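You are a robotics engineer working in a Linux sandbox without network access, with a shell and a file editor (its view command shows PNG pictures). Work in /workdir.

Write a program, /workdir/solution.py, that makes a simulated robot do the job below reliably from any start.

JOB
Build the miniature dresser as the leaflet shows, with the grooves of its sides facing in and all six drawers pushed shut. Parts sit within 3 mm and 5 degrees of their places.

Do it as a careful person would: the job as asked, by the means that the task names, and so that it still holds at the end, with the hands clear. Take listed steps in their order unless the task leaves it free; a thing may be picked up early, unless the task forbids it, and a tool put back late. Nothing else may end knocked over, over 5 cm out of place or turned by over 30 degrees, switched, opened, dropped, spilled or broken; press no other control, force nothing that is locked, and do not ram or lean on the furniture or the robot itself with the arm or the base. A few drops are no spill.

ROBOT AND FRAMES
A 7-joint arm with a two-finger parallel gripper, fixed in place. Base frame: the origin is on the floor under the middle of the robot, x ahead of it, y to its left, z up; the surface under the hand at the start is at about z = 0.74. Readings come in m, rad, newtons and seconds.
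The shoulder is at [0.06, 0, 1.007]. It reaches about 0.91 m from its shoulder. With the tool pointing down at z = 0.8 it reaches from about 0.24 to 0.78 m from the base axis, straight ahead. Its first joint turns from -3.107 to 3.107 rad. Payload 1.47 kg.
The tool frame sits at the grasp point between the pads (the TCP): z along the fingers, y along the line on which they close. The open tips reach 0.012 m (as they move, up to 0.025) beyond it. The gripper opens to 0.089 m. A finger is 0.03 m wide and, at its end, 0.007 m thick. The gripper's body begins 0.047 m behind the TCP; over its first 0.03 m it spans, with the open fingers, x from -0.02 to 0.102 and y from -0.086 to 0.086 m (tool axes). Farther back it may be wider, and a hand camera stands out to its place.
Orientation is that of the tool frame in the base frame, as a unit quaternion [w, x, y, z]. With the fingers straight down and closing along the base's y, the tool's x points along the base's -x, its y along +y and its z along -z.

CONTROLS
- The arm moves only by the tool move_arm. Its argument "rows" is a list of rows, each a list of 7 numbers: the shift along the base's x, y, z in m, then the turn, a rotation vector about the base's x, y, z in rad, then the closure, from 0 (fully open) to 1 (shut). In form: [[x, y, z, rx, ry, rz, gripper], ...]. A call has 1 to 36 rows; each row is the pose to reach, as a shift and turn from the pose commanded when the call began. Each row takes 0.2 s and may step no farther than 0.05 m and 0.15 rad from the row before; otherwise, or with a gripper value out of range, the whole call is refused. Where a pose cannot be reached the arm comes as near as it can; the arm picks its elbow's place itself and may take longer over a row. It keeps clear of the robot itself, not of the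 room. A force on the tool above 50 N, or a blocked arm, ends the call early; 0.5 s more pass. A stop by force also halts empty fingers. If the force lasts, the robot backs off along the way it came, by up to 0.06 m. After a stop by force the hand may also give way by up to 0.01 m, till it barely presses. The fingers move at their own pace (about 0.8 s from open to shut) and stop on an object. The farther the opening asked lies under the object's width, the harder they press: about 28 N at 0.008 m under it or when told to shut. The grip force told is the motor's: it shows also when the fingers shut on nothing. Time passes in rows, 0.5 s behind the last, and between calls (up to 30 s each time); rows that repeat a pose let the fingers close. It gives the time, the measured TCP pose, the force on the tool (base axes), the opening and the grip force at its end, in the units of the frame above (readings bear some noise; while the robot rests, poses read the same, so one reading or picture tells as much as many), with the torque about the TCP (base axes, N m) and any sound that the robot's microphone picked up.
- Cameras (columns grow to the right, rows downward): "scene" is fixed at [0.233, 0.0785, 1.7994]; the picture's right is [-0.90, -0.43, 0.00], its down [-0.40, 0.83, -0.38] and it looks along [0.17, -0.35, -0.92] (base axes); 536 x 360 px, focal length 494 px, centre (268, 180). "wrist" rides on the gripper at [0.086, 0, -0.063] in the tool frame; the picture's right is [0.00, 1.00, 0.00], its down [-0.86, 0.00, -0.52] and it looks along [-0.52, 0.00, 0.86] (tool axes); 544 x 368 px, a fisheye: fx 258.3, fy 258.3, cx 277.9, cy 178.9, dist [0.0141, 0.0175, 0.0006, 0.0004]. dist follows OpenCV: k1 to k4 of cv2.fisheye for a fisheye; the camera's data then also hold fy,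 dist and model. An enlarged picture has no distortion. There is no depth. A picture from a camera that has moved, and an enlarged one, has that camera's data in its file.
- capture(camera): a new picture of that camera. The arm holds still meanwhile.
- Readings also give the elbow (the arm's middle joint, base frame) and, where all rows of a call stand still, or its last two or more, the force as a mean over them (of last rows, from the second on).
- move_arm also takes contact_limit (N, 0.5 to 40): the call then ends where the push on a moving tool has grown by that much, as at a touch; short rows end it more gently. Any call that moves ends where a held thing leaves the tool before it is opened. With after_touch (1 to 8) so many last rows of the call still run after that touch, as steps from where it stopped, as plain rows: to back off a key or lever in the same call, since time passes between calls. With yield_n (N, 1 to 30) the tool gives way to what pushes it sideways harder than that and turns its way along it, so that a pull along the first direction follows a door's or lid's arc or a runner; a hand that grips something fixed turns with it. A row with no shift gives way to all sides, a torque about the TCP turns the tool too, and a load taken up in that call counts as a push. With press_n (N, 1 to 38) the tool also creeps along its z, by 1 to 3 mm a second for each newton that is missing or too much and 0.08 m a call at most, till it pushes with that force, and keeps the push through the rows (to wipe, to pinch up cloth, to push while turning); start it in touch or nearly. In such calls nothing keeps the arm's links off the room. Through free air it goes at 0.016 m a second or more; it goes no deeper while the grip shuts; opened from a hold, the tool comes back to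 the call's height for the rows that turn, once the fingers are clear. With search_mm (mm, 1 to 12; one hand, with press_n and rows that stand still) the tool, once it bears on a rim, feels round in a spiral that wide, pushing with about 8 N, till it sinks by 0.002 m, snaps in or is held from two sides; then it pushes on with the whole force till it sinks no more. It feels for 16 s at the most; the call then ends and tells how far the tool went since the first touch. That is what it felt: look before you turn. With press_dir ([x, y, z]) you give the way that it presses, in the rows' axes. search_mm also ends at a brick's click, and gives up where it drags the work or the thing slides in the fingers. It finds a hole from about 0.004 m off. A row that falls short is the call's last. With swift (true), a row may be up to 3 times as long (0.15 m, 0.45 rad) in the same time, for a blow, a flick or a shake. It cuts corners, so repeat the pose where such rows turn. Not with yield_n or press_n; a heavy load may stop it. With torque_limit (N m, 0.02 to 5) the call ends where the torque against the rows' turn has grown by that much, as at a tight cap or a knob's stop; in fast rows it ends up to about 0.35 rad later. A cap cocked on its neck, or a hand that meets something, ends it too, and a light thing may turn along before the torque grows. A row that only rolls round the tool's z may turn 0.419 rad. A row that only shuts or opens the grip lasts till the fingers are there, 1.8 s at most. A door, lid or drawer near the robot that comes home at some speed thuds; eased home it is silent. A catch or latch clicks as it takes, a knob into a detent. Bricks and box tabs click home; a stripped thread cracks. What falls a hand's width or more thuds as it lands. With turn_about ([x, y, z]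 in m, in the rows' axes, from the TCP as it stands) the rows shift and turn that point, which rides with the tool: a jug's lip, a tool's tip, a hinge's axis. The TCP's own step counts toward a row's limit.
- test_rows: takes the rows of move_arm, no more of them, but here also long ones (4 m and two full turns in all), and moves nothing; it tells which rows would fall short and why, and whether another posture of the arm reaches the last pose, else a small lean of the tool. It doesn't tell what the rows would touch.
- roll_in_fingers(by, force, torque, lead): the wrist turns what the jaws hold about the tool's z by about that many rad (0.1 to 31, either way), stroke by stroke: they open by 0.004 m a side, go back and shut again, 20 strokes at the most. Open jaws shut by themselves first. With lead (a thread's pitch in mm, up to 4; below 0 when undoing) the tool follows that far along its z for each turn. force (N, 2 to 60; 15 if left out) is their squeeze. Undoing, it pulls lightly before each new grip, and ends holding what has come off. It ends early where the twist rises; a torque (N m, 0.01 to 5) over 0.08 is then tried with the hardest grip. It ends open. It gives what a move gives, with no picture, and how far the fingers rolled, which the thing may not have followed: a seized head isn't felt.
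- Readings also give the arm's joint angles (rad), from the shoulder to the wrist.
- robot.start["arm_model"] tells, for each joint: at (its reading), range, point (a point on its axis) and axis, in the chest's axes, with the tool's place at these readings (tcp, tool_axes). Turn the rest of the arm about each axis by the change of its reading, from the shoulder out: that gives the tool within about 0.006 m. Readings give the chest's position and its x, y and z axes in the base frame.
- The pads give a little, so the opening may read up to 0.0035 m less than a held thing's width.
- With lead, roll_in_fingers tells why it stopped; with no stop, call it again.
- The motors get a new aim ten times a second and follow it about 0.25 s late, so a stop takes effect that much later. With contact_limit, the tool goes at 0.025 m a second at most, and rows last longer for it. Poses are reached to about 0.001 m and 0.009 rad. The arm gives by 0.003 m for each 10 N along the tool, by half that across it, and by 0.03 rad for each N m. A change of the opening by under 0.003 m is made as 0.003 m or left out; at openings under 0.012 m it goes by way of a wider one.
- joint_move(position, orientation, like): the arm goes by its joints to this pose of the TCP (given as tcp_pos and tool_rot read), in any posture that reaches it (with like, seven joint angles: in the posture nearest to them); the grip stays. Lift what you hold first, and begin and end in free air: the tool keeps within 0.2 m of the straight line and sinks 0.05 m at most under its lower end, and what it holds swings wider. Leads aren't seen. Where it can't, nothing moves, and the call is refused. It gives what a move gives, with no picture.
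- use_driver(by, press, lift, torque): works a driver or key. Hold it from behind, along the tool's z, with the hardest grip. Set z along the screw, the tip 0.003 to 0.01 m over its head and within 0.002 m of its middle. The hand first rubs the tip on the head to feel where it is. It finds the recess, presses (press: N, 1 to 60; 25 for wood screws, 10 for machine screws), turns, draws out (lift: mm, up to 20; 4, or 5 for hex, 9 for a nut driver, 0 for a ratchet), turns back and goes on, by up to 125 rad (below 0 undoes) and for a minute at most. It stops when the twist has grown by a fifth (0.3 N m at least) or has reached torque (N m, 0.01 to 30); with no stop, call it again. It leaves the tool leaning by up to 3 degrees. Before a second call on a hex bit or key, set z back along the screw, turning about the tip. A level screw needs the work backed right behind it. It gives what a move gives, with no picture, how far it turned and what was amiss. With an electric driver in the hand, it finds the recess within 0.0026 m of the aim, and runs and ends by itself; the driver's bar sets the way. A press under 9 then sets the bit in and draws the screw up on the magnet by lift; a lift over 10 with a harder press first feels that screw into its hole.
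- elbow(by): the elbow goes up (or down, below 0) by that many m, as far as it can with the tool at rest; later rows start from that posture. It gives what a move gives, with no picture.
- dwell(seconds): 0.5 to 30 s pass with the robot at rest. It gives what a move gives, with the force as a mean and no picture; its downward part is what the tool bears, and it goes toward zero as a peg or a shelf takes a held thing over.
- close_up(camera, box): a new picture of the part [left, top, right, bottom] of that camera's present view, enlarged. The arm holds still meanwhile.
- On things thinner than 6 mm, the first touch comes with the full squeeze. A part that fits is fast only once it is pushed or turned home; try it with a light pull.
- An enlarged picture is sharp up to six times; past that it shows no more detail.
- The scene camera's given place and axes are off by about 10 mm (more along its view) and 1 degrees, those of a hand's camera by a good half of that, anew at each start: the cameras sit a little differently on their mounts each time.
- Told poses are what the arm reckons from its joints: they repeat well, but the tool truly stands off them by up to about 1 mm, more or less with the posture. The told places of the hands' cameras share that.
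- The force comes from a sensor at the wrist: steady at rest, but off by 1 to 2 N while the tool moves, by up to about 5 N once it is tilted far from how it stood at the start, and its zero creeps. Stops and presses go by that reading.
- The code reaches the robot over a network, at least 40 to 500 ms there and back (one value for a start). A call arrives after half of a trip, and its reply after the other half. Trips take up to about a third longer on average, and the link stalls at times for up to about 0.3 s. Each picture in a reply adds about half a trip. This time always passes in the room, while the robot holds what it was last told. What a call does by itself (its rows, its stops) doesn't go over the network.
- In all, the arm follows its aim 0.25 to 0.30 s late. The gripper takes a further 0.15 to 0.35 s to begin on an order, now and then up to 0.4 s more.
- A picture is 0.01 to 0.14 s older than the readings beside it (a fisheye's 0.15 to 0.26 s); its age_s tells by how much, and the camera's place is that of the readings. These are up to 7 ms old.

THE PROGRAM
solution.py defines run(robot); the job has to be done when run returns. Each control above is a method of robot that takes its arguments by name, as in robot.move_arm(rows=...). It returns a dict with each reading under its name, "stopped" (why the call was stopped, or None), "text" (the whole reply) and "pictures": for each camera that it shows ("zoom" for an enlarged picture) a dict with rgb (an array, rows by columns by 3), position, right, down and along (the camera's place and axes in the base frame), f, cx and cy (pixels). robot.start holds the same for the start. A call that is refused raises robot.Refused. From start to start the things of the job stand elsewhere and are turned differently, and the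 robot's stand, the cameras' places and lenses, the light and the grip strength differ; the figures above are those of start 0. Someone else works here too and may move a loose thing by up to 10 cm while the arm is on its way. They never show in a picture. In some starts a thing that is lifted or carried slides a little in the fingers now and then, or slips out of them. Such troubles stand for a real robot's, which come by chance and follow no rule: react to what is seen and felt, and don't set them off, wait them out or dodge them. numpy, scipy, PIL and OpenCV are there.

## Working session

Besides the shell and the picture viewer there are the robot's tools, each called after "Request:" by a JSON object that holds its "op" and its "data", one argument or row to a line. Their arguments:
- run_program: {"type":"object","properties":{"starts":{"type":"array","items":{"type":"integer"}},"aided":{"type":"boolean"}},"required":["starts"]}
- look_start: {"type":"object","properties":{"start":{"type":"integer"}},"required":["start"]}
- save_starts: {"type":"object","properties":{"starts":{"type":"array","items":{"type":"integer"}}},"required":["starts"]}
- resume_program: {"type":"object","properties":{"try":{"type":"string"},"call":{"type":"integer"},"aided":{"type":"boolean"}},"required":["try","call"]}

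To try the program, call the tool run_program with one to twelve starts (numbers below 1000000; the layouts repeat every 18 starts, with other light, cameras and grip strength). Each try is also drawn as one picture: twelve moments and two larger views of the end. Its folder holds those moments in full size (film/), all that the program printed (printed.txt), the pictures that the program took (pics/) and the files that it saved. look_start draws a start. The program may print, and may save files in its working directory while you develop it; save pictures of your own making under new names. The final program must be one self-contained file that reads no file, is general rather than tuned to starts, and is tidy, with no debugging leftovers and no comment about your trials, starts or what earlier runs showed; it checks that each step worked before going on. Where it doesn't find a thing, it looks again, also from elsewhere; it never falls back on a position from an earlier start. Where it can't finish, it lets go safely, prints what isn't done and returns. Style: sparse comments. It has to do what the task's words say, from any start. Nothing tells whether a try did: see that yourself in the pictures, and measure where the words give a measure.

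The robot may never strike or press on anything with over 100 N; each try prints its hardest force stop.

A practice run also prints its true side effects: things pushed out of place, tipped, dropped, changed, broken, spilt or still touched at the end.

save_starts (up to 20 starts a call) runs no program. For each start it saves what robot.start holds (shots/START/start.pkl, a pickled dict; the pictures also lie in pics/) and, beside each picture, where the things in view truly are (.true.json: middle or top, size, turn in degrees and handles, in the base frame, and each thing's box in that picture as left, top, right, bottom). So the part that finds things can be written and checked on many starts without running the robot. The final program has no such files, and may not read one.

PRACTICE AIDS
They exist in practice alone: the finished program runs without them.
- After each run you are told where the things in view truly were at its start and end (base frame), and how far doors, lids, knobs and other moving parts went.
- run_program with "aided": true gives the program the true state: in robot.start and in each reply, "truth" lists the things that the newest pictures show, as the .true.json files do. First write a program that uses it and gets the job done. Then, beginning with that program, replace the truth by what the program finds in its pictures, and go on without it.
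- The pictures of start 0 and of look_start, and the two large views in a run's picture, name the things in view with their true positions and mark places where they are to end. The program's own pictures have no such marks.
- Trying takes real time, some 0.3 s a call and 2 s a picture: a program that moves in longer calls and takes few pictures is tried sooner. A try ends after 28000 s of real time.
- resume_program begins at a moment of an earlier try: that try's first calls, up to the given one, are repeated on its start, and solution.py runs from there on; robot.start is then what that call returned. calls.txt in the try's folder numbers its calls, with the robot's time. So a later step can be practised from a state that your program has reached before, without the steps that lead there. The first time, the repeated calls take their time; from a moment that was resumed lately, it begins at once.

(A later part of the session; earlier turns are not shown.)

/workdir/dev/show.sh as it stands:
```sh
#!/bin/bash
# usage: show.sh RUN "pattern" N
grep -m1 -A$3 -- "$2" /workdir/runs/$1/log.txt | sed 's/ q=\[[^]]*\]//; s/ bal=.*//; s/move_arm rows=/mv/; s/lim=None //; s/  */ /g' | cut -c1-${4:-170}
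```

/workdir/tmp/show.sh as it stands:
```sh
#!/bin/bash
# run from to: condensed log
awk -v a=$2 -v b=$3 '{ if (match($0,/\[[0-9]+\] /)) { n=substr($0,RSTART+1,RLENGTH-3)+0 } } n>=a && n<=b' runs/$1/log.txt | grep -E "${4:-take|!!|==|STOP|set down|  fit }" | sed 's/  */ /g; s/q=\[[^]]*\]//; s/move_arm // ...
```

```bash
cd /workdir && bash tmp/show.sh 064_start129 0 175 'take|!!|==|STOP|set down|lim=|rows=1 ' 190 | head -120
```

```text
== upper right shelf mark 2 t=1644
 take shelf[-32. -89. -17.][ 3. -180. -2.] cost 3.19 room 9 g [ -0. -25. 21.] [-0. 0. -1.] [ 1.37 0.25 -0. 2.15 -0.01 0.72 -2.58]
 [3] rows=12 lim=None t=1647.9 p=[156.4 482.7 888.9] F=[-0.3 -0.2 0.4] w=88.4  
 [4] rows=2 lim=None t=1648.9 p=[156.7 482.8 833.3] F=[-0.4 -0.3 0.6] w=88.4  
 [5] rows=1 lim=None t=1650.4 p=[156.7 482.8 833.2] F=[-0.4 0.1 0.5] w=75.7  
 [8] rows=12 lim=6.0 t=1655.1 p=[158. 484.2 773.5] F=[-0.6 0. 0.5] w=75.7  
 [9] rows=11 lim=3.0 t=1657.0 p=[157.9 484.5 770.5] F=[-0.5 -0.2 1.3] w=75.7  STOP stopped in row 6: the force on the tool changed by as much as was asked
 [10] rows=2 lim=None t=1658.1 p=[158. 484. 774.5] F=[-0.3 0.2 0.3] w=75.7  
 [11] rows=1 lim=None t=1659.6 p=[157.9 484.8 776.2] F=[-0.2 0.2 3.8] w=48.4  
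 [12] rows=1 lim=None t=1660.9 p=[157.5 484. 774.2] F=[-0.3 0.1 0.3] w=75.7  
 [13] rows=8 lim=None t=1663.1 p=[156.4 482.3 833. ] F=[-0.4 0.1 0.3] w=75.7  
!! upper right shelf: the fingers didn't get hold of the shelf
 [14] rows=11 lim=None t=1666.1 p=[178.1 565.4 961.4] F=[-0.6 0.6 0.8] w=75.7  
 [15] rows=1 lim=None t=1667.4 p=[178.3 565.4 961.1] F=[-0.4 0.4 0.6] w=88.4  
 [18] rows=5 lim=None t=1670.3 p=[275.7 470. 961. ] F=[-0.4 0.3 0.4] w=88.4  
 [21] rows=6 lim=None t=1673.5 p=[144.3 450.7 960.4] F=[-0.3 0.4 0.6] w=88.4  
 [24] rows=5 lim=None t=1706.5 p=[214.1 513. 913.8] F=[-0.4 0.8 1. ] w=88.4  
 [27] rows=3 lim=None t=1709.8 p=[261.7 469.2 912.3] F=[-0.6 0.4 0.7] w=88.4  
 [30] rows=8 lim=None t=1714.2 p=[437.7 337.6 928.8] F=[-0.6 0.3 0.4] w=88.4  
 [31] rows=1 lim=None t=1715.1 p=[438.4 337.3 923.1] F=[-0.5 0.4 0.7] w=88.4  
 [34] rows=9 lim=None t=1719.9 p=[ 296.7 529.7 1040.4] F=[-0.3 0.4 0.4] w=88.4  
== upper right shelf mark 36 t=1721
 take shelf[-32. -89. -17.][ -3. 179. -4.] cost 3.19 room 9 g [ 0. -27. 21.] [ 0. 0.17 -0.98] [ 1.41 0.19 -0.01 2.25 -0.13 0.6 -2.45]
 [37] rows=12 lim=None t=1726.4 p=[150.4 477.9 889. ] F=[-0.4 0.4 0.3] w=88.4  
 [38] rows=2 lim=None t=1727.5 p=[150.5 478. 833.8] F=[-0.5 0.3 0.6] w=88.4  
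 [39] rows=1 lim=None t=1728.7 p=[150.4 477.7 833.5] F=[-0.4 0.5 0.6] w=75.7  
 [42] rows=12 lim=6.0 t=1733.5 p=[156.1 482.6 772.3] F=[-0.4 0.5 0.7] w=75.7  
 [43] rows=8 lim=3.0 t=1735.4 p=[156.1 482.6 769.8] F=[0. 0.7 0.9] w=75.7  STOP stopped in row 6: the force on the tool changed by as much as was asked
 [44] rows=2 lim=None t=1736.5 p=[155.9 482.5 774.1] F=[-0.4 0.3 0.4] w=75.7  
 [45] rows=1 lim=None t=1738.5 p=[155.3 482.8 775.4] F=[-0.1 0.8 2.4] w=48.4  
 [46] rows=1 lim=None t=1740.5 p=[155.5 483. 775.2] F=[-0.3 0.5 0.6] w=75.2  
 [47] rows=8 lim=None t=1742.7 p=[150.4 477.9 834. ] F=[-0.3 0.3 0.5] w=75.2  
!! upper right shelf: the fingers didn't get hold of the shelf
 [48] rows=12 lim=None t=1746.0 p=[190.6 559. 960.9] F=[-0.3 0.6 0.6] w=75.2  
 [49] rows=1 lim=None t=1747.3 p=[190.5 558.9 960.6] F=[-0.4 0.6 0.5] w=88.9  
 [52] rows=4 lim=None t=1750.1 p=[245.9 465.2 961. ] F=[-0.4 0.4 0.8] w=88.9  
 [55] rows=4 lim=None t=1752.9 p=[134.2 444. 960.3] F=[-0.6 0.7 0.3] w=88.9  
 [58] rows=5 lim=None t=1782.6 p=[212.9 515.2 913.9] F=[-0.3 0.7 0.9] w=88.9  
 [61] rows=3 lim=None t=1785.9 p=[261.4 468.3 912.6] F=[-0.4 0.3 0.7] w=88.9  
 [64] rows=23 lim=None t=1794.0 p=[384.3 509.6 968.9] F=[0. 0.3 0.6] w=88.9  
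 [65] joint_move rows=0 lim=None t=1795.3 p=[383.1 509.3 969.4] F=[-0.3 0.1 0.5] w=88.9  
 [66] rows=1 lim=None t=1796.1 p=[383.2 509.2 963.8] F=[-0.1 0.1 0.7] w=88.9  
 [69] rows=15 lim=None t=1803.1 p=[ -5.6 766. 961.4] F=[0.2 0.2 0.6] w=88.9  
 [72] rows=7 lim=None t=1807.3 p=[125.9 621.7 961. ] F=[0. 0.2 0.3] w=88.9  
 [75] rows=7 lim=None t=1810.7 p=[266.8 486.7 961.4] F=[0.3 0.3 0.6] w=88.9  
 [78] rows=7 lim=None t=1814.1 p=[416.8 358.5 960.5] F=[ 0.1 -0.1 0.7] w=88.9  
 [81] rows=7 lim=None t=1817.5 p=[545. 234.2 961.2] F=[-0.2 0. 0.6] w=88.9  
 [82] joint_move rows=0 lim=None t=1818.8 p=[544.7 234.3 961.2] F=[0.1 0.1 0.8] w=88.9  
 [85] rows=7 lim=None t=1822.4 p=[421.4 121.5 960.9] F=[0.1 0.5 0.6] w=88.9  
 [88] rows=6 lim=None t=1825.7 p=[322.7 237.5 961.1] F=[0. 0. 0.6] w=88.9  
 [91] rows=8 lim=None t=1829.3 p=[170.7 374.9 961.1] F=[0.1 0.3 0.5] w=88.9  
 [92] joint_move rows=0 lim=None t=1830.7 p=[170.5 375. 960.7] F=[0.2 0. 0.6] w=88.9  
 [95] rows=7 lim=None t=1834.9 p=[ 53.2 512.8 960.8] F=[0.2 0.2 0.5] w=88.9  
 [98] rows=7 lim=None t=1838.5 p=[-85.1 646.3 960.9] F=[-0.1 0.2 0.5] w=88.9  
 [101] rows=19 lim=None t=1875.0 p=[409.6 289.8 924.8] F=[0.2 0.4 0.8] w=88.9  
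 [104] rows=20 lim=None t=1882.7 p=[531.5 164. 950.4] F=[-0.2 0.4 0.4] w=88.9  
 [107] rows=21 lim=None t=1888.9 p=[470.7 194. 950.4] F=[-0.3 0.7 0.8] w=88.9  
 [108] rows=5 lim=None t=1890.6 p=[454.1 201.3 950.7] F=[0.2 0.4 0.7] w=88.9  
 [111] rows=6 lim=None t=1896.3 p=[483. 293.2 926.4] F=[0. 0.6 0.3] w=88.9  
 [114] rows=22 lim=None t=1903.6 p=[593.1 263.1 942.7] F=[-0.3 0.4 0.6] w=88.9  
 [115] rows=6 lim=None t=1905.5 p=[625.3 257.7 958.7] F=[-0.3 0.5 0.5] w=88.9  
 [116] joint_move rows=0 lim=None t=1907.0 p=[625.1 257.2 958.9] F=[-0.2 0.5 0.6] w=88.9  
 [119] rows=21 lim=None t=1913.2 p=[564.8 287.2 957.8] F=[-0.3 0. 0.6] w=88.9  
 [120] rows=5 lim=None t=1914.9 p=[547.5 295.3 958.7] F=[-0.1 0.5 1.1] w=88.9  
 [121] joint_move rows=0 lim=None t=1916.6 p=[548.2 295.1 959.2] F=[-0.1 0.3 0.8] w=88.9  
 [124] rows=22 lim=None t=1923.6 p=[487.8 129.3 966. ] F=[-0.3 0.4 0.9] w=88.9  
 [125] rows=4 lim=None t=1925.0 p=[467. 101.3 959.1] F=[-0.2 0.4 0.9] w=88.9  
 [128] rows=21 lim=None t=1931.3 p=[405.6 130.7 959.3] F=[-0.2 0.2 0.9] w=88.9  
 [129] rows=5 lim=None t=1932.9 p=[388.9 137.3 959. ] F=[-0.2 0.4 0.7] w=88.9  
 [130] joint_move rows=0 lim=None t=1934.5 p=[389.1 137.5 959.4] F=[-0.4 0.3 1. ] w=88.9  
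 [133] rows=13 lim=None t=1940.5 p=[ 297.7 529.8 1040.7] F=[-0.2 0.4 0.6] w=88.9  
== upper right shelf mark 135 t=1942
 take shelf[ 32. -85. -19.][-31. 176. -6.] cost 3.25 room 3.5 g [ 0. -26. 21.] [ 0. 0.1 -0.99] [ 1.24 0.15 -0. 2.29 -0.02 0.67 -3.02]
 [136] rows=14 lim=None t=1948.0 p=[210.4 434.8 889.2] F=[-0.4 0.4 1. ] w=88.9  
 [137] joint_move rows=0 lim=None t=1949.3 p=[210.5 434.8 889.2] F=[-0.4 0.2 0.7] w=88.9  
 [138] rows=2 lim=None t=1950.3 p=[210.2 435. 833.4] F=[-0.4 0.4 0.9] w=88.9  
 [139] rows=1 lim=None t=1951.8 p=[210.2 434.9 833.3] F=[-0.5 0.3 0.8] w=64.0  
 [142] rows=12 lim=6.0 t=1956.6 p=[211.8 435.5 773. ] F=[-0.6 0.3 1. ] w=64.0  
 [143] rows=6 lim=3.0 t=1958.6 p=[211.8 435.7 770. ] F=[-0.7 0.3 1.5] w=64.0  STOP stopped in row 6: the force on the tool changed by as much as was asked
 [144] rows=1 lim=None t=1959.5 p=[212.1 434.3 772.2] F=[-0.4 0.4 0.9] w=64.0  
 [145] rows=1 lim=None t=1960.9 p=[212.2 434.4 772.5] F=[-0.3 0.4 1.6] w=57.2  
 [146] rows=6 lim=None t=1962.8 p=[211.7 435.5 797.4] F=[-0.4 0.5 0.7] w=57.2  
 [149] rows=5 lim=None t=1966.2 p=[202.8 424.9 850.9] F=[-0.7 0.4 0.5] w=57.2  
 [150] rows=1 lim=None t=1967.1 p=[212.3 453.4 851. ] F=[-0.6 0.5 0.5] w=57.2  
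 [153] rows=5 lim=6.0 t=1970.3 p=[221.9 462. 850.6] F=[-0.7 0.7 0.5] w=57.2  
 [156] rows=1 lim=6.0 t=1972.8 p=[221.8 462. 850.8] F=[-0.7 0.6 0.7] w=57.2  
 [157] rows=10 lim=5.0 t=1975.4 p=[229. 468.3 850.6] F=[-0.4 0.5 0.7] w=57.2  
 [160] rows=8 lim=5.0 t=1979.4 p=[240.4 479.4 850.6] F=[-0.4 0.4 0.9] w=57.2  
 [163] rows=1 lim=None t=1982.3 p=[240.2 479.5 850.7] F=[-0.6 0.5 0.7] w=66.0  
 [164] rows=5 lim=None t=1984.1 p=[212.4 453.2 850.7] F=[-0.3 0.6 0.7] w=66.0  
 [165] rows=1 lim=None t=1985.6 p=[212.7 453. 850.6] F=[-0.2 0.6 0.9] w=21.6  
 [166] rows=2 lim=None t=1986.9 p=[214.1 454.3 845.7] F=[-0.4 0.6 1. ] w=21.6  
 [167] rows=18 lim=9.0 t=1991.1 p=[245.4 483.9 845.3] F=[-0.2 0.5 0.8] w=21.6  
 [168] rows=6 lim=None t=1993.0 p=[224.6 464.2 887.4] F=[-0.4 0.7 0.8] w=21.6  
 [169] rows=1 lim=None t=1994.7 p=[224.7 464.5 887.6] F=[-0.3 0.6 0.8] w=71.9  
== upper right shelf mark 169 t=1995
!! done ['lower left shelf', 'right side', 'back', 'top', 'divider', 'upper right shelf', 'rail', 'left side']
!! drift [-0.1 -2.71] -0.8
 [172] rows=14 lim=None t=1999.9 p=[ 296.7 529.1 1040.4] F=[-1. 0.8 0.9] w=71.9  
!! Not done: lower right shelf, upper left shelf, bottom left drawer, bottom right drawer, middle left drawer, middle right drawer, upper left drawer, upper right drawer.
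!! t 1999.9
```

```bash
cd /workdir && wc -l src/*.py && cat src/70_job.py
```

```text
   182 src/10_geom.py
    79 src/20_parts.py
   185 src/25_kinds.py
   186 src/30_vision.py
   104 src/35_search.py
   174 src/40_arm.py
   232 src/50_bench.py
   261 src/60_scout.py
   351 src/65_plan.py
   504 src/70_job.py
  2258 total
# ---------------------------------------------------------------- the job

class Builder(Planner):
    """Takes the parts and fits them. `place` is the dresser's pose as the last picture had it, which cancels the
    errors of the arm and the camera."""

    def __init__(self, robot):
        super().__init__(robot)
        self.pick, self.lost, self.place, self.done = None, None, self.site, set()

    # ------------------------------------------------------------ taking and setting down

    def refit(self, part, view, guess):
        part.pose = guess
        if part.kind.thin and abs(guess[2, 2]) > 0.8:
            return self.study(part, view, frame(guess[:3, :3], part.centre), (1.5, 3, 0.6, 4, 0.3, 3))
        return widen(lambda sigma: self.measure(part, [view], sigma),
                     (3, 3, 1.5, 2, 2, 3), (0.62, 0.08, (5, 5, 5, 9, 9, 5)))

    def sight(self, part):
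        """Measures a loose part from close by. False if it lies otherwise than was thought."""
        view, was, kind = self.arm.look_at(part.corners, 11), part.pose, part.kind
        fit = self.refit(part, view, was)
        if fit.balance < 0.45:
            # Its edges may be matched in one direction only, with the part some way off along them.
            ways = [(x, 0) for x in (-8, -4, 4, 8)] if kind.thin else [(-14, 0), (14, 0), (0, -14), (0, 14)]
            other = max((self.refit(part, view, was @ shift(*way)) for way in ways), key=lambda f: f.balance)
            fit = other if other.balance > max(0.45, fit.balance + 0.1) else fit
        part.pose = fit.pose
        if kind.name in ("side", "drawer") and fit.support > 0.35 and not self.identify(part, [view], 8):
            return False
        part.pose = fit.pose
        if fit.support < (0.45 if self.likeness(part, [view]) > 0.25 else 0.65):
            part.pose = was
            raise Trouble(f"the {kind.name} isn't where it was")
        return np.abs(part.corners - apply(was, kind.bulk.corners)).max() < 6 * MM

    def approach(self, pick):
        """Brings the open hand before a part and aims it by sight. False if the pick has to be planned anew."""
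        self.pick, pick.part.pose = pick, pick.pose
        self.travel(pick.tool @ shift(z=-STANDOFF), pick.joints)
        self.arm.grip(pick.grasp.width + 2 * pick.room)
        if not self.sight(pick.part):
            return False
        part = pick.part
        if part.kind.name in RACKED and abs(part.pose[2, 2]) > 0.99 and part.corners[:, 2].min() < self.board + 3 * MM:
            self.stands.append(Part(part.kind, part.pose))
        pick.aim(part.pose)
        return True

    def take(self, pick):
        if ready := self.approach(pick):
            self.grab(pick, *pick.legs())
        return ready

    def drag(self, pick):
        """Presses the fingertips on a flat part and slides it along."""
        arm = self.arm
        if not self.approach(pick):
            return
        missed = arm.move((shift(z=8) @ pick.tool, 6), (shift(z=-5) @ pick.tool, 1), touch=3)
        if not missed:
            arm.move(*[(arm.aim, 1)] * 4, *((m @ arm.aim, 4) for m in pick.motions), press_n=7, press_dir=[0, 0, -1])
            pick.part.pose = pick.goal
        arm.go(arm.pose @ shift(z=-STANDOFF), 8)
        if missed:
            raise Trouble(f"the fingers didn't meet the {pick.part.kind.name}")

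    def skim(self, width):
        """Feels for the board beside a flat part, then rises so that the fingers will shut just over the board."""
        arm, tool = self.arm, self.arm.aim
        wide, shut = (apply(tool, Hand.at(opening).corners)[:, 2].min() / MM for opening in (arm.opening, width))
        if not arm.move((shift(z=self.board / MM - wide - 3) @ tool, 1), touch=3):
            tool = shift(z=min(1.0, (arm.pose - tool)[2, 3] / MM + wide - shut + 0.8)) @ tool
        arm.go(tool, 3)

    def grab(self, pick, *legs):
        """Goes in along these legs, grips and lifts."""
        arm, start = self.arm, self.arm.aim
        if arm.move(*legs, touch=6):
            if np.abs(pick.part.corners[:, 2] - self.board - 4 * MM).max() < 7.5 * MM:
                self.skim(pick.grasp.width)
            arm.grip(max(0.0, pick.grasp.width - 9))
            if self.gripping():
                self.held = pick.part
                self.hold = pick.hold = inv(arm.pose) @ legs[-1][0] @ inv(pick.grasp.pose)
                arm.go(shift(z=25) @ arm.aim, 5)
                self.check_hold(10)
                return
            arm.grip(pick.grasp.width + 2 * pick.room)
        arm.go(start, 8)
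        raise Trouble(f"the fingers didn't get hold of the {pick.part.kind.name}")

    def scoop(self, slot, pick):
        """Lays a flat rail over the top's front edge, then tilts it up with one finger and takes it by its faces."""
        part, lift = pick.part, shift(z=-6.5)
        self.set_down(self.site @ LEDGE)
        pick = self.pick = self.choose([Pick(part, self.site @ SCOOPED, grasp, 6, 0) for grasp in SLANTED],
                                       lambda p: self.way_in(slot, part, p.grasp, 0))
        if not pick:
            raise Trouble("it can't be reached from below")
        self.arm.grip(pick.grasp.width + 2 * pick.room)
        self.travel(lift @ pick.tool @ shift(z=-STANDOFF), pick.joints)
        if not self.locate(self.arm.look_at(part.corners, 40), slot):
            raise Trouble("the dresser isn't where it was")
        pick.aim(self.place @ SCOOPED)
        self.grab(pick, (lift @ pick.tool @ shift(z=-30), 8), (lift @ pick.tool, 3), (pick.tool, 2))

    def gripping(self):
        return abs(self.arm.opening - self.pick.grasp.width) < 2.4

    def in_hand(self, view, sigma):
        """Fits the held part. A pose that would leave nothing of it between the pads counts for nothing."""
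        fit = self.study(self.held, view, view.tool @ shift(z=12), sigma)
        x, _, z = apply(inv(view.tool) @ fit.pose, self.held.kind.shape.skin).T / MM
        if not np.any((np.abs(x) < 17) & (z < tip(view.opening) + 1.5)):
            fit.support = fit.evidence = 0.0
        return fit

    def lowered(self, hold, way):
        """A hold after a slide of this many mm down between the pads."""
        return shift(*(-way * self.arm.pose[2, :3] * [1, 0, 1])) @ hold

    def slid(self, view, hold):
        """The best fit for a held part that has slid from this hold."""
        part, fits = self.held, []
        for way in (7, 14, 21, 28):
            part.pose = view.tool @ self.lowered(hold, way)
            part.pose = self.in_hand(view, (4, 1, 3, 1, 0.5 if part.kind.thin else 3, 1)).pose
            fits.append(self.in_hand(view, (1, 1, 1, 1, 0.5, 1)))
        return max(fits, key=lambda f: f.evidence)

    def measure_hold(self, margin, hanging=True):
        """Measures how the held part sits in the fingers. Gives the picture if that shows it."""
        part, kind, pick = self.held, self.held.kind, self.pick
        view = self.arm.look_at(apply(self.arm.pose @ self.hold, kind.shape.corners), margin)
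        # An edge-on view tells little, so each such fit starts from the hold as it was taken, lest errors add up.
        hold = pick.hold if kind.thin else self.hold
        part.pose = view.tool @ hold
        doubts = [(1, 1, 2, 1, 0.8, 1), (0.7, 0.08, (3, 1, 4, 1, 2, 1))] if kind.thin else [
            (0.8, 0.4, 0.7, 0.4, 0.6, 0.6), (0.85, 0.03, (2, 0.4, 2, 0.6, 3, 1)), (0.58, 0.08, (7, 0.5, 7, 1, 10, 1.5))]
        fit = widen(lambda sigma: self.in_hand(view, sigma), *doubts)
        if hanging and fit.support < 0.6:
            other = self.slid(view, hold)
            if other.support > fit.support + (0.04 if kind.thin else 0.1) and other.evidence > fit.evidence + 2:
                fit, pick.hold = other, inv(view.tool) @ other.pose
                pick.slid |= gap(hold, pick.hold)[0] > 6
        if fit.support > 0.35:
            self.hold = inv(view.tool) @ fit.pose
        part.pose = view.tool @ self.hold
        return view if fit.support > 0.35 else None

    def check_hold(self, margin, hanging=True):
        """Makes sure of the held part. A thin one that has slid can't be measured well enough, and is taken anew."""
        view, kind = self.measure_hold(margin, hanging), self.held.kind
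        if not view or not self.gripping():
            raise Trouble(f"the {kind.name} isn't seen in the fingers")
        if kind.thin and self.pick.slid:
            raise Trouble(f"the {kind.name} has slid in the fingers")
        return view

    def let_go(self, way=None):
        """Opens the fingers and draws back, along the tool or by this shift."""
        arm, part, self.held = self.arm, self.held, None
        part.pose = arm.pose @ self.hold
        arm.grip(self.pick.grasp.width + 8)
        arm.go(arm.aim @ shift(z=-STANDOFF) if way is None else way @ arm.aim, 8)

    def set_down(self, pose, seed=None, doubt=0, nudges=(0,)):
        """Lowers the held part to this pose, or by `doubt` mm more, until it touches. Where it touches early, as on
        the top of a rack, it is tried farther across by each of the nudges (mm)."""
        arm, tool = self.arm, pose @ inv(self.hold)
        if np.any(np.greater(gap(arm.pose, tool), (27, 5))):
            way = self.strain([shift(z=25) @ tool, tool])
            if not way and seed is None:
                raise Trouble("the place is out of reach")
            self.travel(shift(z=25) @ tool, way.joints if way else seed)
            self.measure_hold(10)
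            tool = pose @ inv(self.hold)
        heights, shape = np.minimum((16, 5), (arm.pose - tool)[2, 3] / MM), self.held.kind.shape
        for nudge in nudges:
            aside = shift(*(nudge * pose[:3, np.argmin(shape.size)])) @ tool
            if nudge:
                arm.go(shift(z=4) @ arm.aim, 2)
            arm.move(*((shift(z=z) @ aside, 4) for z in heights), (shift(z=-1.5 - doubt) @ aside, 1), touch=4)
            if (arm.pose - tool)[2, 3] < 7 * MM:
                break
        self.let_go()

    def put_back(self):
        """Returns the held part to its rack, or to where it lay. One that isn't seen may hang lower than it did."""
        pick = self.pick
        if not self.measure_hold(10) and not pick.slid:
            self.hold = self.lowered(pick.hold, 25)
        if pick.rack:
            self.set_down(*pick.rack, doubt=30, nudges=(0, 2, -2, 4, -4))
        else:
            self.set_down(pick.pose, pick.joints, doubt=30)

    def make_room(self, slot):
        """Moves a part to a free place, to take it better or to get it out of the way."""
        wanted = [p for p in self.loose if p.kind is slot.kind]
        blockers = self.blockers(slot, slot.kind.grasps[0])

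        def rank(part):
            return 0.05 * part.moves - (part in blockers) + min(norm(part.centre - p.centre) for p in wanted)

        movable = [p for p in self.loose if p in wanted + blockers or p.kind.name == "drawer"]
        for part in sorted((p for p in movable if wanted and p.kind.name != "back" and rank(p) < 0.16), key=rank):
            if found := self.plan_move(slot, part):
                if self.take(found[0]):
                    part.moves += 1
                    self.set_down(found[1])
                return
            if found := part in wanted and self.plan_drag(part):
                part.moves += 1
                self.drag(found)
                return
        raise Impasse(f"no {slot.kind.name} can be brought to its place")

    # ------------------------------------------------------------ fitting

    def locate(self, view, slot):
        """Takes the dresser's pose from a view. False if the view doesn't show it."""
        fit = self.match(view, slot)
        shown = fit.support > (0.36 if gap(fit.pose, self.place)[0] < 2 else 0.47)
        if shown:
            self.place = fit.pose
            self.follow(fit.pose)
        return shown

    def tool_for(self, pose):
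        return self.place @ pose @ inv(self.hold)

    def outward(self, slot, distance):
        return shift(*(self.site[:3, :3] @ slot.out * distance))

    def standing(self, slot):
        """How far each corner of the held part stands out from its seat (mm)."""
        corners, pose = slot.kind.shape.corners, inv(self.place) @ self.arm.pose @ self.hold
        return (apply(pose, corners) - apply(slot.seat, corners)) @ slot.out / MM

    def gauge(self, slot, hanging):
        """Measures the held part and the dresser in one picture. False if it doesn't show the dresser."""
        return self.locate(self.check_hold(20, hanging=hanging), slot)

    def line_up(self, slot):
        for first in (True, False, False, False):
            if not self.gauge(slot, hanging=first) and first:
                raise Trouble("the dresser isn't where it was")
            goal = self.tool_for(slot.ready)
            length, angle = gap(self.arm.pose, goal)
            self.arm.move((goal, 3), touch=6)
            early = self.standing(slot).min() - slot.stroke
            if self.arm.stopped and not slot.slides and early > 6:
                self.hold = self.pick.hold = self.lowered(self.hold, early)
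                self.pick.slid = True
            elif length < 2.5 and angle < 1.2:
                return

    def feed(self, slot, nudge, *legs):
        self.arm.move(*((self.tool_for(nudge @ pose), pace) for pose, pace in legs), touch=5)
        self.gauge(slot, hanging=False)
        return self.standing(slot)

    def back_out(self, slot, clear):
        """Draws the held part straight out, till it is this far (mm) from engaging."""
        self.arm.go(self.outward(slot, max(0.0, slot.stroke + clear - self.standing(slot).min())) @ self.arm.aim, 2.5)

    def push_in(self, slot, stop):
        """Lines the held part up and feeds it in, backing out for another try where it catches."""
        entry = [(pose, 1) for pose in slot.entry]
        for nudge in slot.nudges:
            self.line_up(slot)
            if slot.slides:
                out = self.feed(slot, nudge, *entry)
                if out.mean() < slot.stroke - 3.5:
                    out = self.feed(slot, nudge, (slot.at(stop), 2))
            else:
                out = self.feed(slot, nudge, *entry, (slot.at(2), 2.5), (slot.at(-1.5), 1))
            if out.max() < (stop + 9 if slot.slides else 3 if slot.kind.thin else slot.stroke - 5):
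                return out.mean()
            self.back_out(slot, 4)
        raise Trouble("it doesn't go in")

    def shut(self, slot, out):
        """Pushes a shelf or drawer home with the fingertips, one each side of the knob."""
        arm, opening = self.arm, 22
        # The higher a drawer lies, the farther the back leans away behind it until `snug` has been at it.
        height, overlap, end = (9, 0, -0.028 * slot.seat[2, 3] / MM) if slot.kind.name == "drawer" else (-1, 3, 0.3)
        for lean in (18, 15, 24):
            tips = shift(0, -24, height) @ DOWN @ turn("y", -lean) @ shift(15, 0, overlap - tip(opening))
            ready, near, flush, home = (self.place @ slot.at(d) @ tips for d in (out + 18, out + 3, min(out, 3), end))
            if way := self.strain([ready, home]):
                arm.grip(opening)
                self.travel(ready, way.joints)
                arm.move((near, 5), (flush, 2.5), (home, 1), touch=9)
                arm.go(shift(z=42) @ self.outward(slot, 28) @ arm.aim, 10)
                arm.grip(72)
                return
        raise Trouble("the fingers can't reach it to push it shut")

    def snug(self):
        """Drawers drag their shelves in, which tips the back in its groove. One fingertip draws it upright again."""
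        arm, opening, slot = self.arm, 80, SLOTS[3]
        tips = min((shift(0, 25.2, 66) @ turn("x", -11) @ shift(y=-opening / 2) @ turn("z", side) @ DOWN
                    @ shift(z=-tip(opening)) for side in (90, 270)), key=lambda t: gap(arm.aim, self.site @ t)[1])
        behind = shift(y=7) @ tips
        if way := self.strain([self.site @ behind @ shift(z=-STANDOFF), self.site @ tips]):
            arm.grip(opening)
            self.travel(self.site @ behind @ shift(z=-STANDOFF), way.joints)
            if self.locate(arm.look_at(self.base.corners, 50), slot):
                if arm.move((self.place @ behind, 5), touch=4):
                    arm.move((self.place @ tips, 1), touch=4)
                    arm.go(self.place @ behind, 3)
                arm.go(arm.aim @ shift(z=-STANDOFF), 8)

    def spot(self, part, view):
        """The pose of a fitted part in the dresser's frame, if the view shows it in or before its place."""
        slot, kind, was = part.slot, part.kind, part.pose
        if slot.slides:
            guesses = [(0, kind.front, (0.4, 4, 0.25, 0.3, 0.3, 0.5))]
            guesses += [(out, kind.bulk, (0.6, 5, 0.8, 2, 0.5, 1.5)) for out in (12, 24, 36)]
        else:
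            guesses = [(0, kind.bulk, (1, 1.5, 1.5, 1.5, 1, 1)), (slot.stroke / 2, kind.bulk, (3, 3, 5, 3, 3, 2))]
        for out, shape, sigma in guesses:
            part.pose = self.place @ slot.at(out)
            fit = self.measure(part, [view], sigma, shape)
            part.pose = was
            if fit.support > (0.6 if out else 0.48) and (slot.slides or fit.balance > 0.33):
                return inv(self.place) @ fit.pose
        return None

    def examine(self, part):
        """How far a fitted part stands out of its place (mm), and whether it sits well. Doubt gets a second look."""
        slot, middle, verdicts = part.slot, part.kind.shape.middle, []
        looks = [(), (0, 20, -20), (-35, 35, -60, 60)]
        for sides in looks[1:] if part.kind.thin else looks:
            if sides and not self.visit(self.vantage(part.centre, 230, side, 12) for side in sides):
                continue
            view = self.arm.look_at(apply(self.site @ slot.seat, part.kind.bulk.corners), 22)
            seen = self.spot(part, view) if self.locate(view, slot) else None
            if seen is not None:
                offset, angle = (apply(seen, middle) - apply(slot.seat, middle)) / MM, gap(seen, slot.seat)[1]
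                out = offset @ slot.out
                sits = -3.2 < out < 2.3 and norm(offset - out * slot.out) < 2.5 and angle < 4
                part.pose = self.site @ (slot.seat if sits and angle < 0.8 else seen)
                verdicts.append((out, sits))
                if sits or slot.slides or len(verdicts) > 1:
                    break
        if not verdicts:
            self.lost = part
            raise Trouble("it isn't seen in its place")
        return verdicts[-1]

    def confirm(self, part):
        """Checks a fitted part. One that slides is pushed again if need be; any other is then taken anew."""
        slot = part.slot
        self.done.discard(slot)
        out, sits = self.examine(part)
        for _ in range(2):
            if slot.slides and out > 1.5:
                self.shut(slot, out)
                out, sits = self.examine(part)
        if not sits:
            part.slot = slot if slot.slides else None
            raise Trouble("it doesn't sit in its place")
        self.done.add(slot)

    def install(self, slot):
        part = self.held
        way = self.way_in(slot, part, Grasp(inv(self.hold), self.pick.grasp.width), -3)
        if not way:
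            raise Trouble("it can't be fitted as it is held")
        self.place = self.site
        self.travel(self.tool_for(slot.approach), way.joints)
        try:
            out = self.push_in(slot, way.stop)
        except (Trouble, self.robot.Refused):
            self.back_out(slot, 18)
            raise
        part.slot = slot
        self.let_go(self.outward(slot, 38) if slot.slides else None)
        if slot.slides:
            self.shut(slot, out)
        part.pose = self.site @ slot.seat

    # ------------------------------------------------------------ the steps

    def step(self, slot):
        """Does the next thing that this slot needs."""
        wanted = [p for p in self.loose if p.kind is slot.kind]
        if fitted := [p for p in self.parts if p.slot is slot]:
            self.confirm(fitted[0])
        elif pick := self.plan(slot, wanted):
            if self.take(pick):
                self.install(slot)
        elif pick := slot.name == "rail" and self.plan_flat(wanted):
            if self.take(pick):
                self.scoop(slot, pick)
                self.install(slot)
        elif pick := self.plan_rack(wanted):
            if self.take(pick):
                self.put_back()
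        else:
            self.make_room(slot)

    def rethink(self, slot):
        """Forgets where the parts for this slot lie, and looks for them everywhere."""
        wanted = [p for p in self.loose if p.kind is slot.kind]
        count = len(self.parts) + (not wanted)
        self.suspects += [p.centre for p in wanted]
        self.parts = [p for p in self.parts if p not in wanted]
        self.review(count)
        self.find_dresser(slot)

    def recover(self, slot):
        """Puts back what is still held, and looks again where things may have changed."""
        pick, centre = self.pick, self.arm.pose[:3, 3]
        if self.held and self.gripping():
            self.failed.append(pick.tool)
            self.put_back()
            centre = pick.part.centre
        elif pick and not self.held:
            self.failed.append(pick.tool)
        lost, self.held, self.lost, self.pick = self.held or self.lost, None, None, None
        count = len(self.parts) + (not any(p.kind is slot.kind and p.slot in (None, slot) for p in self.parts))
        if lost:
            self.parts.remove(lost)
        self.review(count, centre)
        self.find_dresser(slot)
        # What was lost at its place, and lies nowhere else, may be in there after all.
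        seat = self.site @ slot.seat
        if lost and lost.kind is slot.kind and self.lacking(slot.kind) and gap(lost.pose, seat)[0] < 80:
            lost.slot, lost.pose = slot, seat
            self.parts.append(lost)

    def fill(self, slot):
        self.pick, self.failed, self.setbacks, remedy = None, [], 0, None
        for _ in range(24):
            try:
                if remedy:
                    remedy(slot)
                remedy = None
                self.step(slot)
            except (Trouble, self.robot.Refused) as trouble:
                print(f"{slot.name}: {trouble}")
                self.setbacks += 1
                remedy = self.rethink if isinstance(trouble, Impasse) else self.recover
            if slot in self.done or self.setbacks > 6:
                break
        if slot not in self.done:
            raise Trouble(f"the {slot.name} couldn't be fitted")

    def prepare(self):
        for last in (False, False, True):
            try:
                self.find_base()
                self.calibrate()
                break
            except Trouble:
                if last:
                    raise
        self.review(len(SLOTS))
        self.note_racks()

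    def assemble(self):
        """Fills the slots in the leaflet's order, then checks the drawers once more from the front."""
        for slot in SLOTS:
            if slot not in self.done:
                self.fill(slot)
        with contextlib.suppress(Trouble):
            self.snug()
        self.visit(self.vantage(apply(self.site, np.array([0, -27, 45]) * MM), 220, side, 12) for side in (0, 20, -20))
        for slot in SLOTS:
            if slot.kind.name == "drawer":
                self.fill(slot)

    def build(self):
        self.prepare()
        self.assemble()

    def withdraw(self):
        """Sets down what is still held, and takes the hand well clear."""
        if self.held and self.gripping():
            try:
                self.put_back()
            except Trouble:
                if self.held:
                    self.arm.move((shift(z=-350) @ self.arm.aim, 5), touch=4)
                    self.let_go()
        self.held = None
        self.overlook(self.base.centre, 380)


def run(robot):
    builder = Builder(robot)
    for task in (builder.build, builder.withdraw):
        try:
            task()
        except (Trouble, robot.Refused) as trouble:
            print(f"Stopped: {trouble}.")
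    undone = [slot.name for slot in SLOTS if slot not in builder.done]
    print(f"Not done: {', '.join(undone)}." if undone else "The dresser is built and its drawers are shut.")
```

```bash
cd /workdir && grep -n "def tip" -A6 src/*.py && cat src/20_parts.py && sed -n 1,40p runs/064_start129/log.txt | cut -c1-220
```

```text
src/20_parts.py:50:def tip(opening):
src/20_parts.py-51-    """How far the fingertips reach beyond the TCP at this opening."""
src/20_parts.py-52-    return np.sqrt(55 ** 2 - (opening / 2 - 9) ** 2) - 30
src/20_parts.py-53-
src/20_parts.py-54-
src/20_parts.py-55-class Hand(Body):
src/20_parts.py-56-    """Fingers, gripper, camera and wrist at one opening, in the tool's frame."""
# ---------------------------------------------------------------- the kit and the hand (mm)
# The dresser's frame lies in the middle of the base's top: x to the right, y to the back, z up.

WORKTOP, BOARD, TABLE, ABOVE_ALL = 740.0, -20.0, -29.0, 105.0
STANDOFF, PRESS = 60.0, 20.0
HEIGHT, GROOVES, GROOVE = 90.2, (29.5, 61.2), 5.1
DOWN = frame([[0, -1, 0], [-1, 0, 0], [0, 0, -1]])
CAMERA = frame([[0, -0.856, -0.517], [1, 0, 0], [0, -0.517, 0.856]], (0.086, 0, -0.063))


def panel(thick, faces):
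    return Shape([box(pm(thick), pm(48), (0, HEIGHT)),
                  loft(2, (-12.8, pm(thick - 4), pm(28)), (-9.8, pm(thick), pm(32)), (0, pm(thick), pm(32))),
                  loft(2, (HEIGHT, pm(thick), pm(20)), (HEIGHT + 7, pm(thick), pm(20)),
                       (HEIGHT + 10, pm(thick - 4), pm(16)))],
                 [box(pm(3, s * (thick - 3) / 2), pm(48), pm(GROOVE, z)) for s in faces for z in GROOVES])


def rail():
    xs = np.linspace(-62, 62, 13)
    tops = 16.4 + 4.6 * np.cos(xs * np.pi / 62)
    return Shape([loft(0, (a, pm(5), (0, h)), (b, pm(5), (0, k))) for a, b, h, k in zip(xs, xs[1:], tops, tops[1:])]
                 + [loft(2, (-8, pm(11.4, x), pm(2.4)), (-6, pm(14, x), pm(5)), (0, pm(14, x), pm(5)))
                    for x in (-31, 31)])


MORTISES = ((-61, 8.5), (0, 10.5), (61, 8.5))
BASE = Shape([box(pm(148), pm(66), (BOARD, 0))],
             [box(pm(w, x), pm(32.5, -3), (-14, 0)) for x, w in MORTISES] + [box(pm(130.6), pm(4.5, 23.6), (-12, 0))])
SIDE, DIVIDER, RAIL = panel(8, [1]), panel(10, [-1, 1]), rail()
BACK = Shape([loft(2, (0, pm(128.3), pm(2.3)), (1.6, pm(130), pm(4)), (100.4, pm(130), pm(4)),
                   (102, pm(130), pm(2.3)))])
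TOP = Shape([box(pm(144), pm(58), (0, 9))],
            [box(pm(w, x), pm(20.5, -2), (0, 9)) for x, w in MORTISES]
            + [box(pm(14.5, x), pm(5.5, 19), (0, 9)) for x in (-31, 31)])
SHELF = Shape([loft(1, (-24, pm(55), pm(2.1)), (-22.2, pm(57.4), pm(4.5)), (22.2, pm(57.4), pm(4.5)),
                    (24, pm(55), pm(2.1)))])
DRAWER = Shape([loft(1, (-24, pm(51), (0, 26)), (21.75, pm(51), (0, 26)), (24, pm(48), (1.5, 24.5)))],
               [box(pm(45), (-19.1, 19.4), (3, 26))])
KNOB = [lathe(13, (-32.2, 3.6), (-29.6, 4.6), (-26.3, 2.1)), lathe(13, (-26.3, 2.1), (-24, 2.1))]
RIM = np.array([(s * x, y, 26) for s in (-1, 1) for y in range(-15, 16, 5) for x in (24, 20.5)]) * MM
DECK = box(pm(846), (-222, 99), (TABLE - 60, BOARD))


def leaflet(left, right, foot):
    """The room that the leaflet takes up as it leans back on its stand."""
    return loft(2, (TABLE, (left, right), (foot, foot + 210)), (275, (left, right), (foot + 165, foot + 210)))


def tip(opening):
    """How far the fingertips reach beyond the TCP at this opening."""
    return np.sqrt(55 ** 2 - (opening / 2 - 9) ** 2) - 30


class Hand(Body):
    """Fingers, gripper, camera and wrist at one opening, in the tool's frame."""

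    made = {}

    def __init__(self, opening):
        end, solids = tip(opening), []
        for s in (-1, 1):
            def out(a, b):
                return sorted((s * (opening / 2 + a), s * (opening / 2 + b)))
            solids += [box(pm(30), out(0, 7), (end - 20, end)), box(pm(30), out(0, 13), (end - 42, end - 20)),
                       box(pm(36), out(2, 19), (-50, end - 39)), box(pm(24), out(2, 34), (-62, end - 52))]
        self.shown = Body(solids + [box((-20, 29), pm(70), (-60, -47))])
        super().__init__(solids + [box(pm(40), pm(max(110, opening + 84)), (-77, -47)),
                                   box((20, 102), pm(44), (-90, -47)), box(pm(84), pm(120), (-150, -77)),
                                   box((-58, -30), pm(50), (-122, -80)), box(pm(130), pm(130), (-320, -150))])

    @classmethod
    def at(cls, opening):
        key = round(opening)
        if key not in cls.made:
            cls.made[key] = cls(key)
        return cls.made[key]


== upper right shelf mark 2 t=1644
  take shelf[-32. -89. -17.][   3. -180.   -2.] cost 3.19 room 9 g [ -0. -25.  21.] [-0.  0. -1.] [ 1.37  0.25 -0.    2.15 -0.01  0.72 -2.58]
  route slack 1.22 z 272
  [3] move_arm rows=12 lim=None t=1647.9 p=[156.4 482.7 888.9] F=[-0.3 -0.2  0.4] w=88.4 q=[ 1.21  0.15  0.17  2.1  -0.04  0.87 -2.55] 
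  [4] move_arm rows=2 lim=None t=1648.9 p=[156.7 482.8 833.3] F=[-0.4 -0.3  0.6] w=88.4 q=[ 1.2   0.25  0.18  2.15 -0.07  0.73 -2.52] 
  [5] move_arm rows=1 lim=None t=1650.4 p=[156.7 482.8 833.2] F=[-0.4  0.1  0.5] w=75.7 q=[ 1.2   0.25  0.18  2.15 -0.07  0.73 -2.52] 
  fit 1 @7 shelf: d=[ 0.13 -0.1  -0.29][-2.05 -0.5  -0.07] sup=0.76 bal=0.48 ev=94 n=372
  [8] move_arm rows=12 lim=6.0 t=1655.1 p=[158.  484.2 773.5] F=[-0.6  0.   0.5] w=75.7 q=[ 1.23  0.4   0.13  2.14 -0.07  0.62 -2.54] 
  [9] move_arm rows=11 lim=3.0 t=1657.0 p=[157.9 484.5 770.5] F=[-0.5 -0.2  1.3] w=75.7 q=[ 1.24  0.41  0.13  2.14 -0.07  0.61 -2.53] STOP stopped in row 6: the force on the tool changed by as much as was asked; the comm
  [10] move_arm rows=2 lim=None t=1658.1 p=[158.  484.  774.5] F=[-0.3  0.2  0.3] w=75.7 q=[ 1.23  0.4   0.14  2.13 -0.07  0.64 -2.54] 
  [11] move_arm rows=1 lim=None t=1659.6 p=[157.9 484.8 776.2] F=[-0.2  0.2  3.8] w=48.4 q=[ 1.23  0.4   0.14  2.13 -0.07  0.64 -2.54] 
   OFF [0.26 0.5  1.72] 0.32833525124501534
  [12] move_arm rows=1 lim=None t=1660.9 p=[157.5 484.  774.2] F=[-0.3  0.1  0.3] w=75.7 q=[ 1.23  0.4   0.14  2.12 -0.07  0.64 -2.54] 
  [13] move_arm rows=8 lim=None t=1663.1 p=[156.4 482.3 833. ] F=[-0.4  0.1  0.3] w=75.7 q=[ 1.21  0.25  0.17  2.15 -0.06  0.73 -2.54] 
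!! upper right shelf: the fingers didn't get hold of the shelf
  route slack 1.22 z 160
  [14] move_arm rows=11 lim=None t=1666.1 p=[178.1 565.4 961.4] F=[-0.6  0.6  0.8] w=75.7 q=[ 1.09  0.66  0.15  1.16  0.35  1.64 -2.21] 
  [15] move_arm rows=1 lim=None t=1667.4 p=[178.3 565.4 961.1] F=[-0.4  0.4  0.6] w=88.4 q=[ 1.09  0.68  0.15  1.15  0.35  1.66 -2.21] 
  [18] move_arm rows=5 lim=None t=1670.3 p=[275.7 470.  961. ] F=[-0.4  0.3  0.4] w=88.4 q=[ 0.89  0.51  0.11  1.39  0.31  1.66 -2.44] 
  route slack 1.22 z 192
  [21] move_arm rows=6 lim=None t=1673.5 p=[144.3 450.7 960.4] F=[-0.3  0.4  0.6] w=88.4 q=[ 1.03  0.22  0.15  1.81  0.4   1.47 -2.33] 
    judge drawer[127.  38.  -7.][-0. -0. 73.] 0.67 views 1 like 0.60
    judge drawer[   9. -244.  -10.][   6.   12. -128.] 0.67 views 3 like 0.46
    judge drawer[250. -52.  -7.][-0.  0.  1.] 0.48 views 1 like 0.34
    judge shelf[ 33. -85. -18.][-174.  -31.    1.] 0.48 views 3 like 0.62
    judge shelf[-32. -89. -18.][-2. -0.  2.] 0.51 views 3 like 0.59
    judge shelf[-32. -89. -17.][-4. -1.  2.] 0.51 views 3 like 0.59
    judge shelf[ 32. -86. -13.][  -1.   -0. -160.] 0.43 views 3 like 0.60
    judge shelf[ 33. -85. -18.][  -0.   -1. -160.] 0.49 views 3 like 0.60
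    judge shelf[-32. -89. -18.][ 0. -0.  3.] 0.49 views 3 like 0.59
    judge shelf[ 33. -85. -17.][   1.   -9. -160.] 0.49 views 3 like 0.60
    judge shelf[-32. -89. -17.][   1.  -11. -178.] 0.51 views 3 like 0.54
    judge shelf[-32. -89. -17.][   7.   -7. -178.] 0.49 views 3 like 0.54
    judge shelf[ 33. -85. -16.][-3.  5. 20.] 0.49 views 3 like 0.64
  route slack 1.30 z 192
  [24] move_arm rows=5 lim=None t=1706.5 p=[214.1 513.  913.8] F=[-0.4  0.8  1. ] w=88.4 q=[ 1.    0.56  0.14  1.45  0.34  1.51 -2.36] 
    identify shelf[-32. -89. -17.][ -3. 179.  -5.] same=True
    judge shelf[-32. -89. -17.][ -3. 179.  -4.] 0.60 views 4 like 0.56
  [27] move_arm rows=3 lim=None t=1709.8 p=[261.7 469.2 912.3] F=[-0.6  0.4  0.7] w=88.4 q=[ 0.91  0.51  0.12  1.53  0.31  1.52 -2.46] 
    identify shelf[ 33. -85. -17.][-1.  0. 20.] same=True
```

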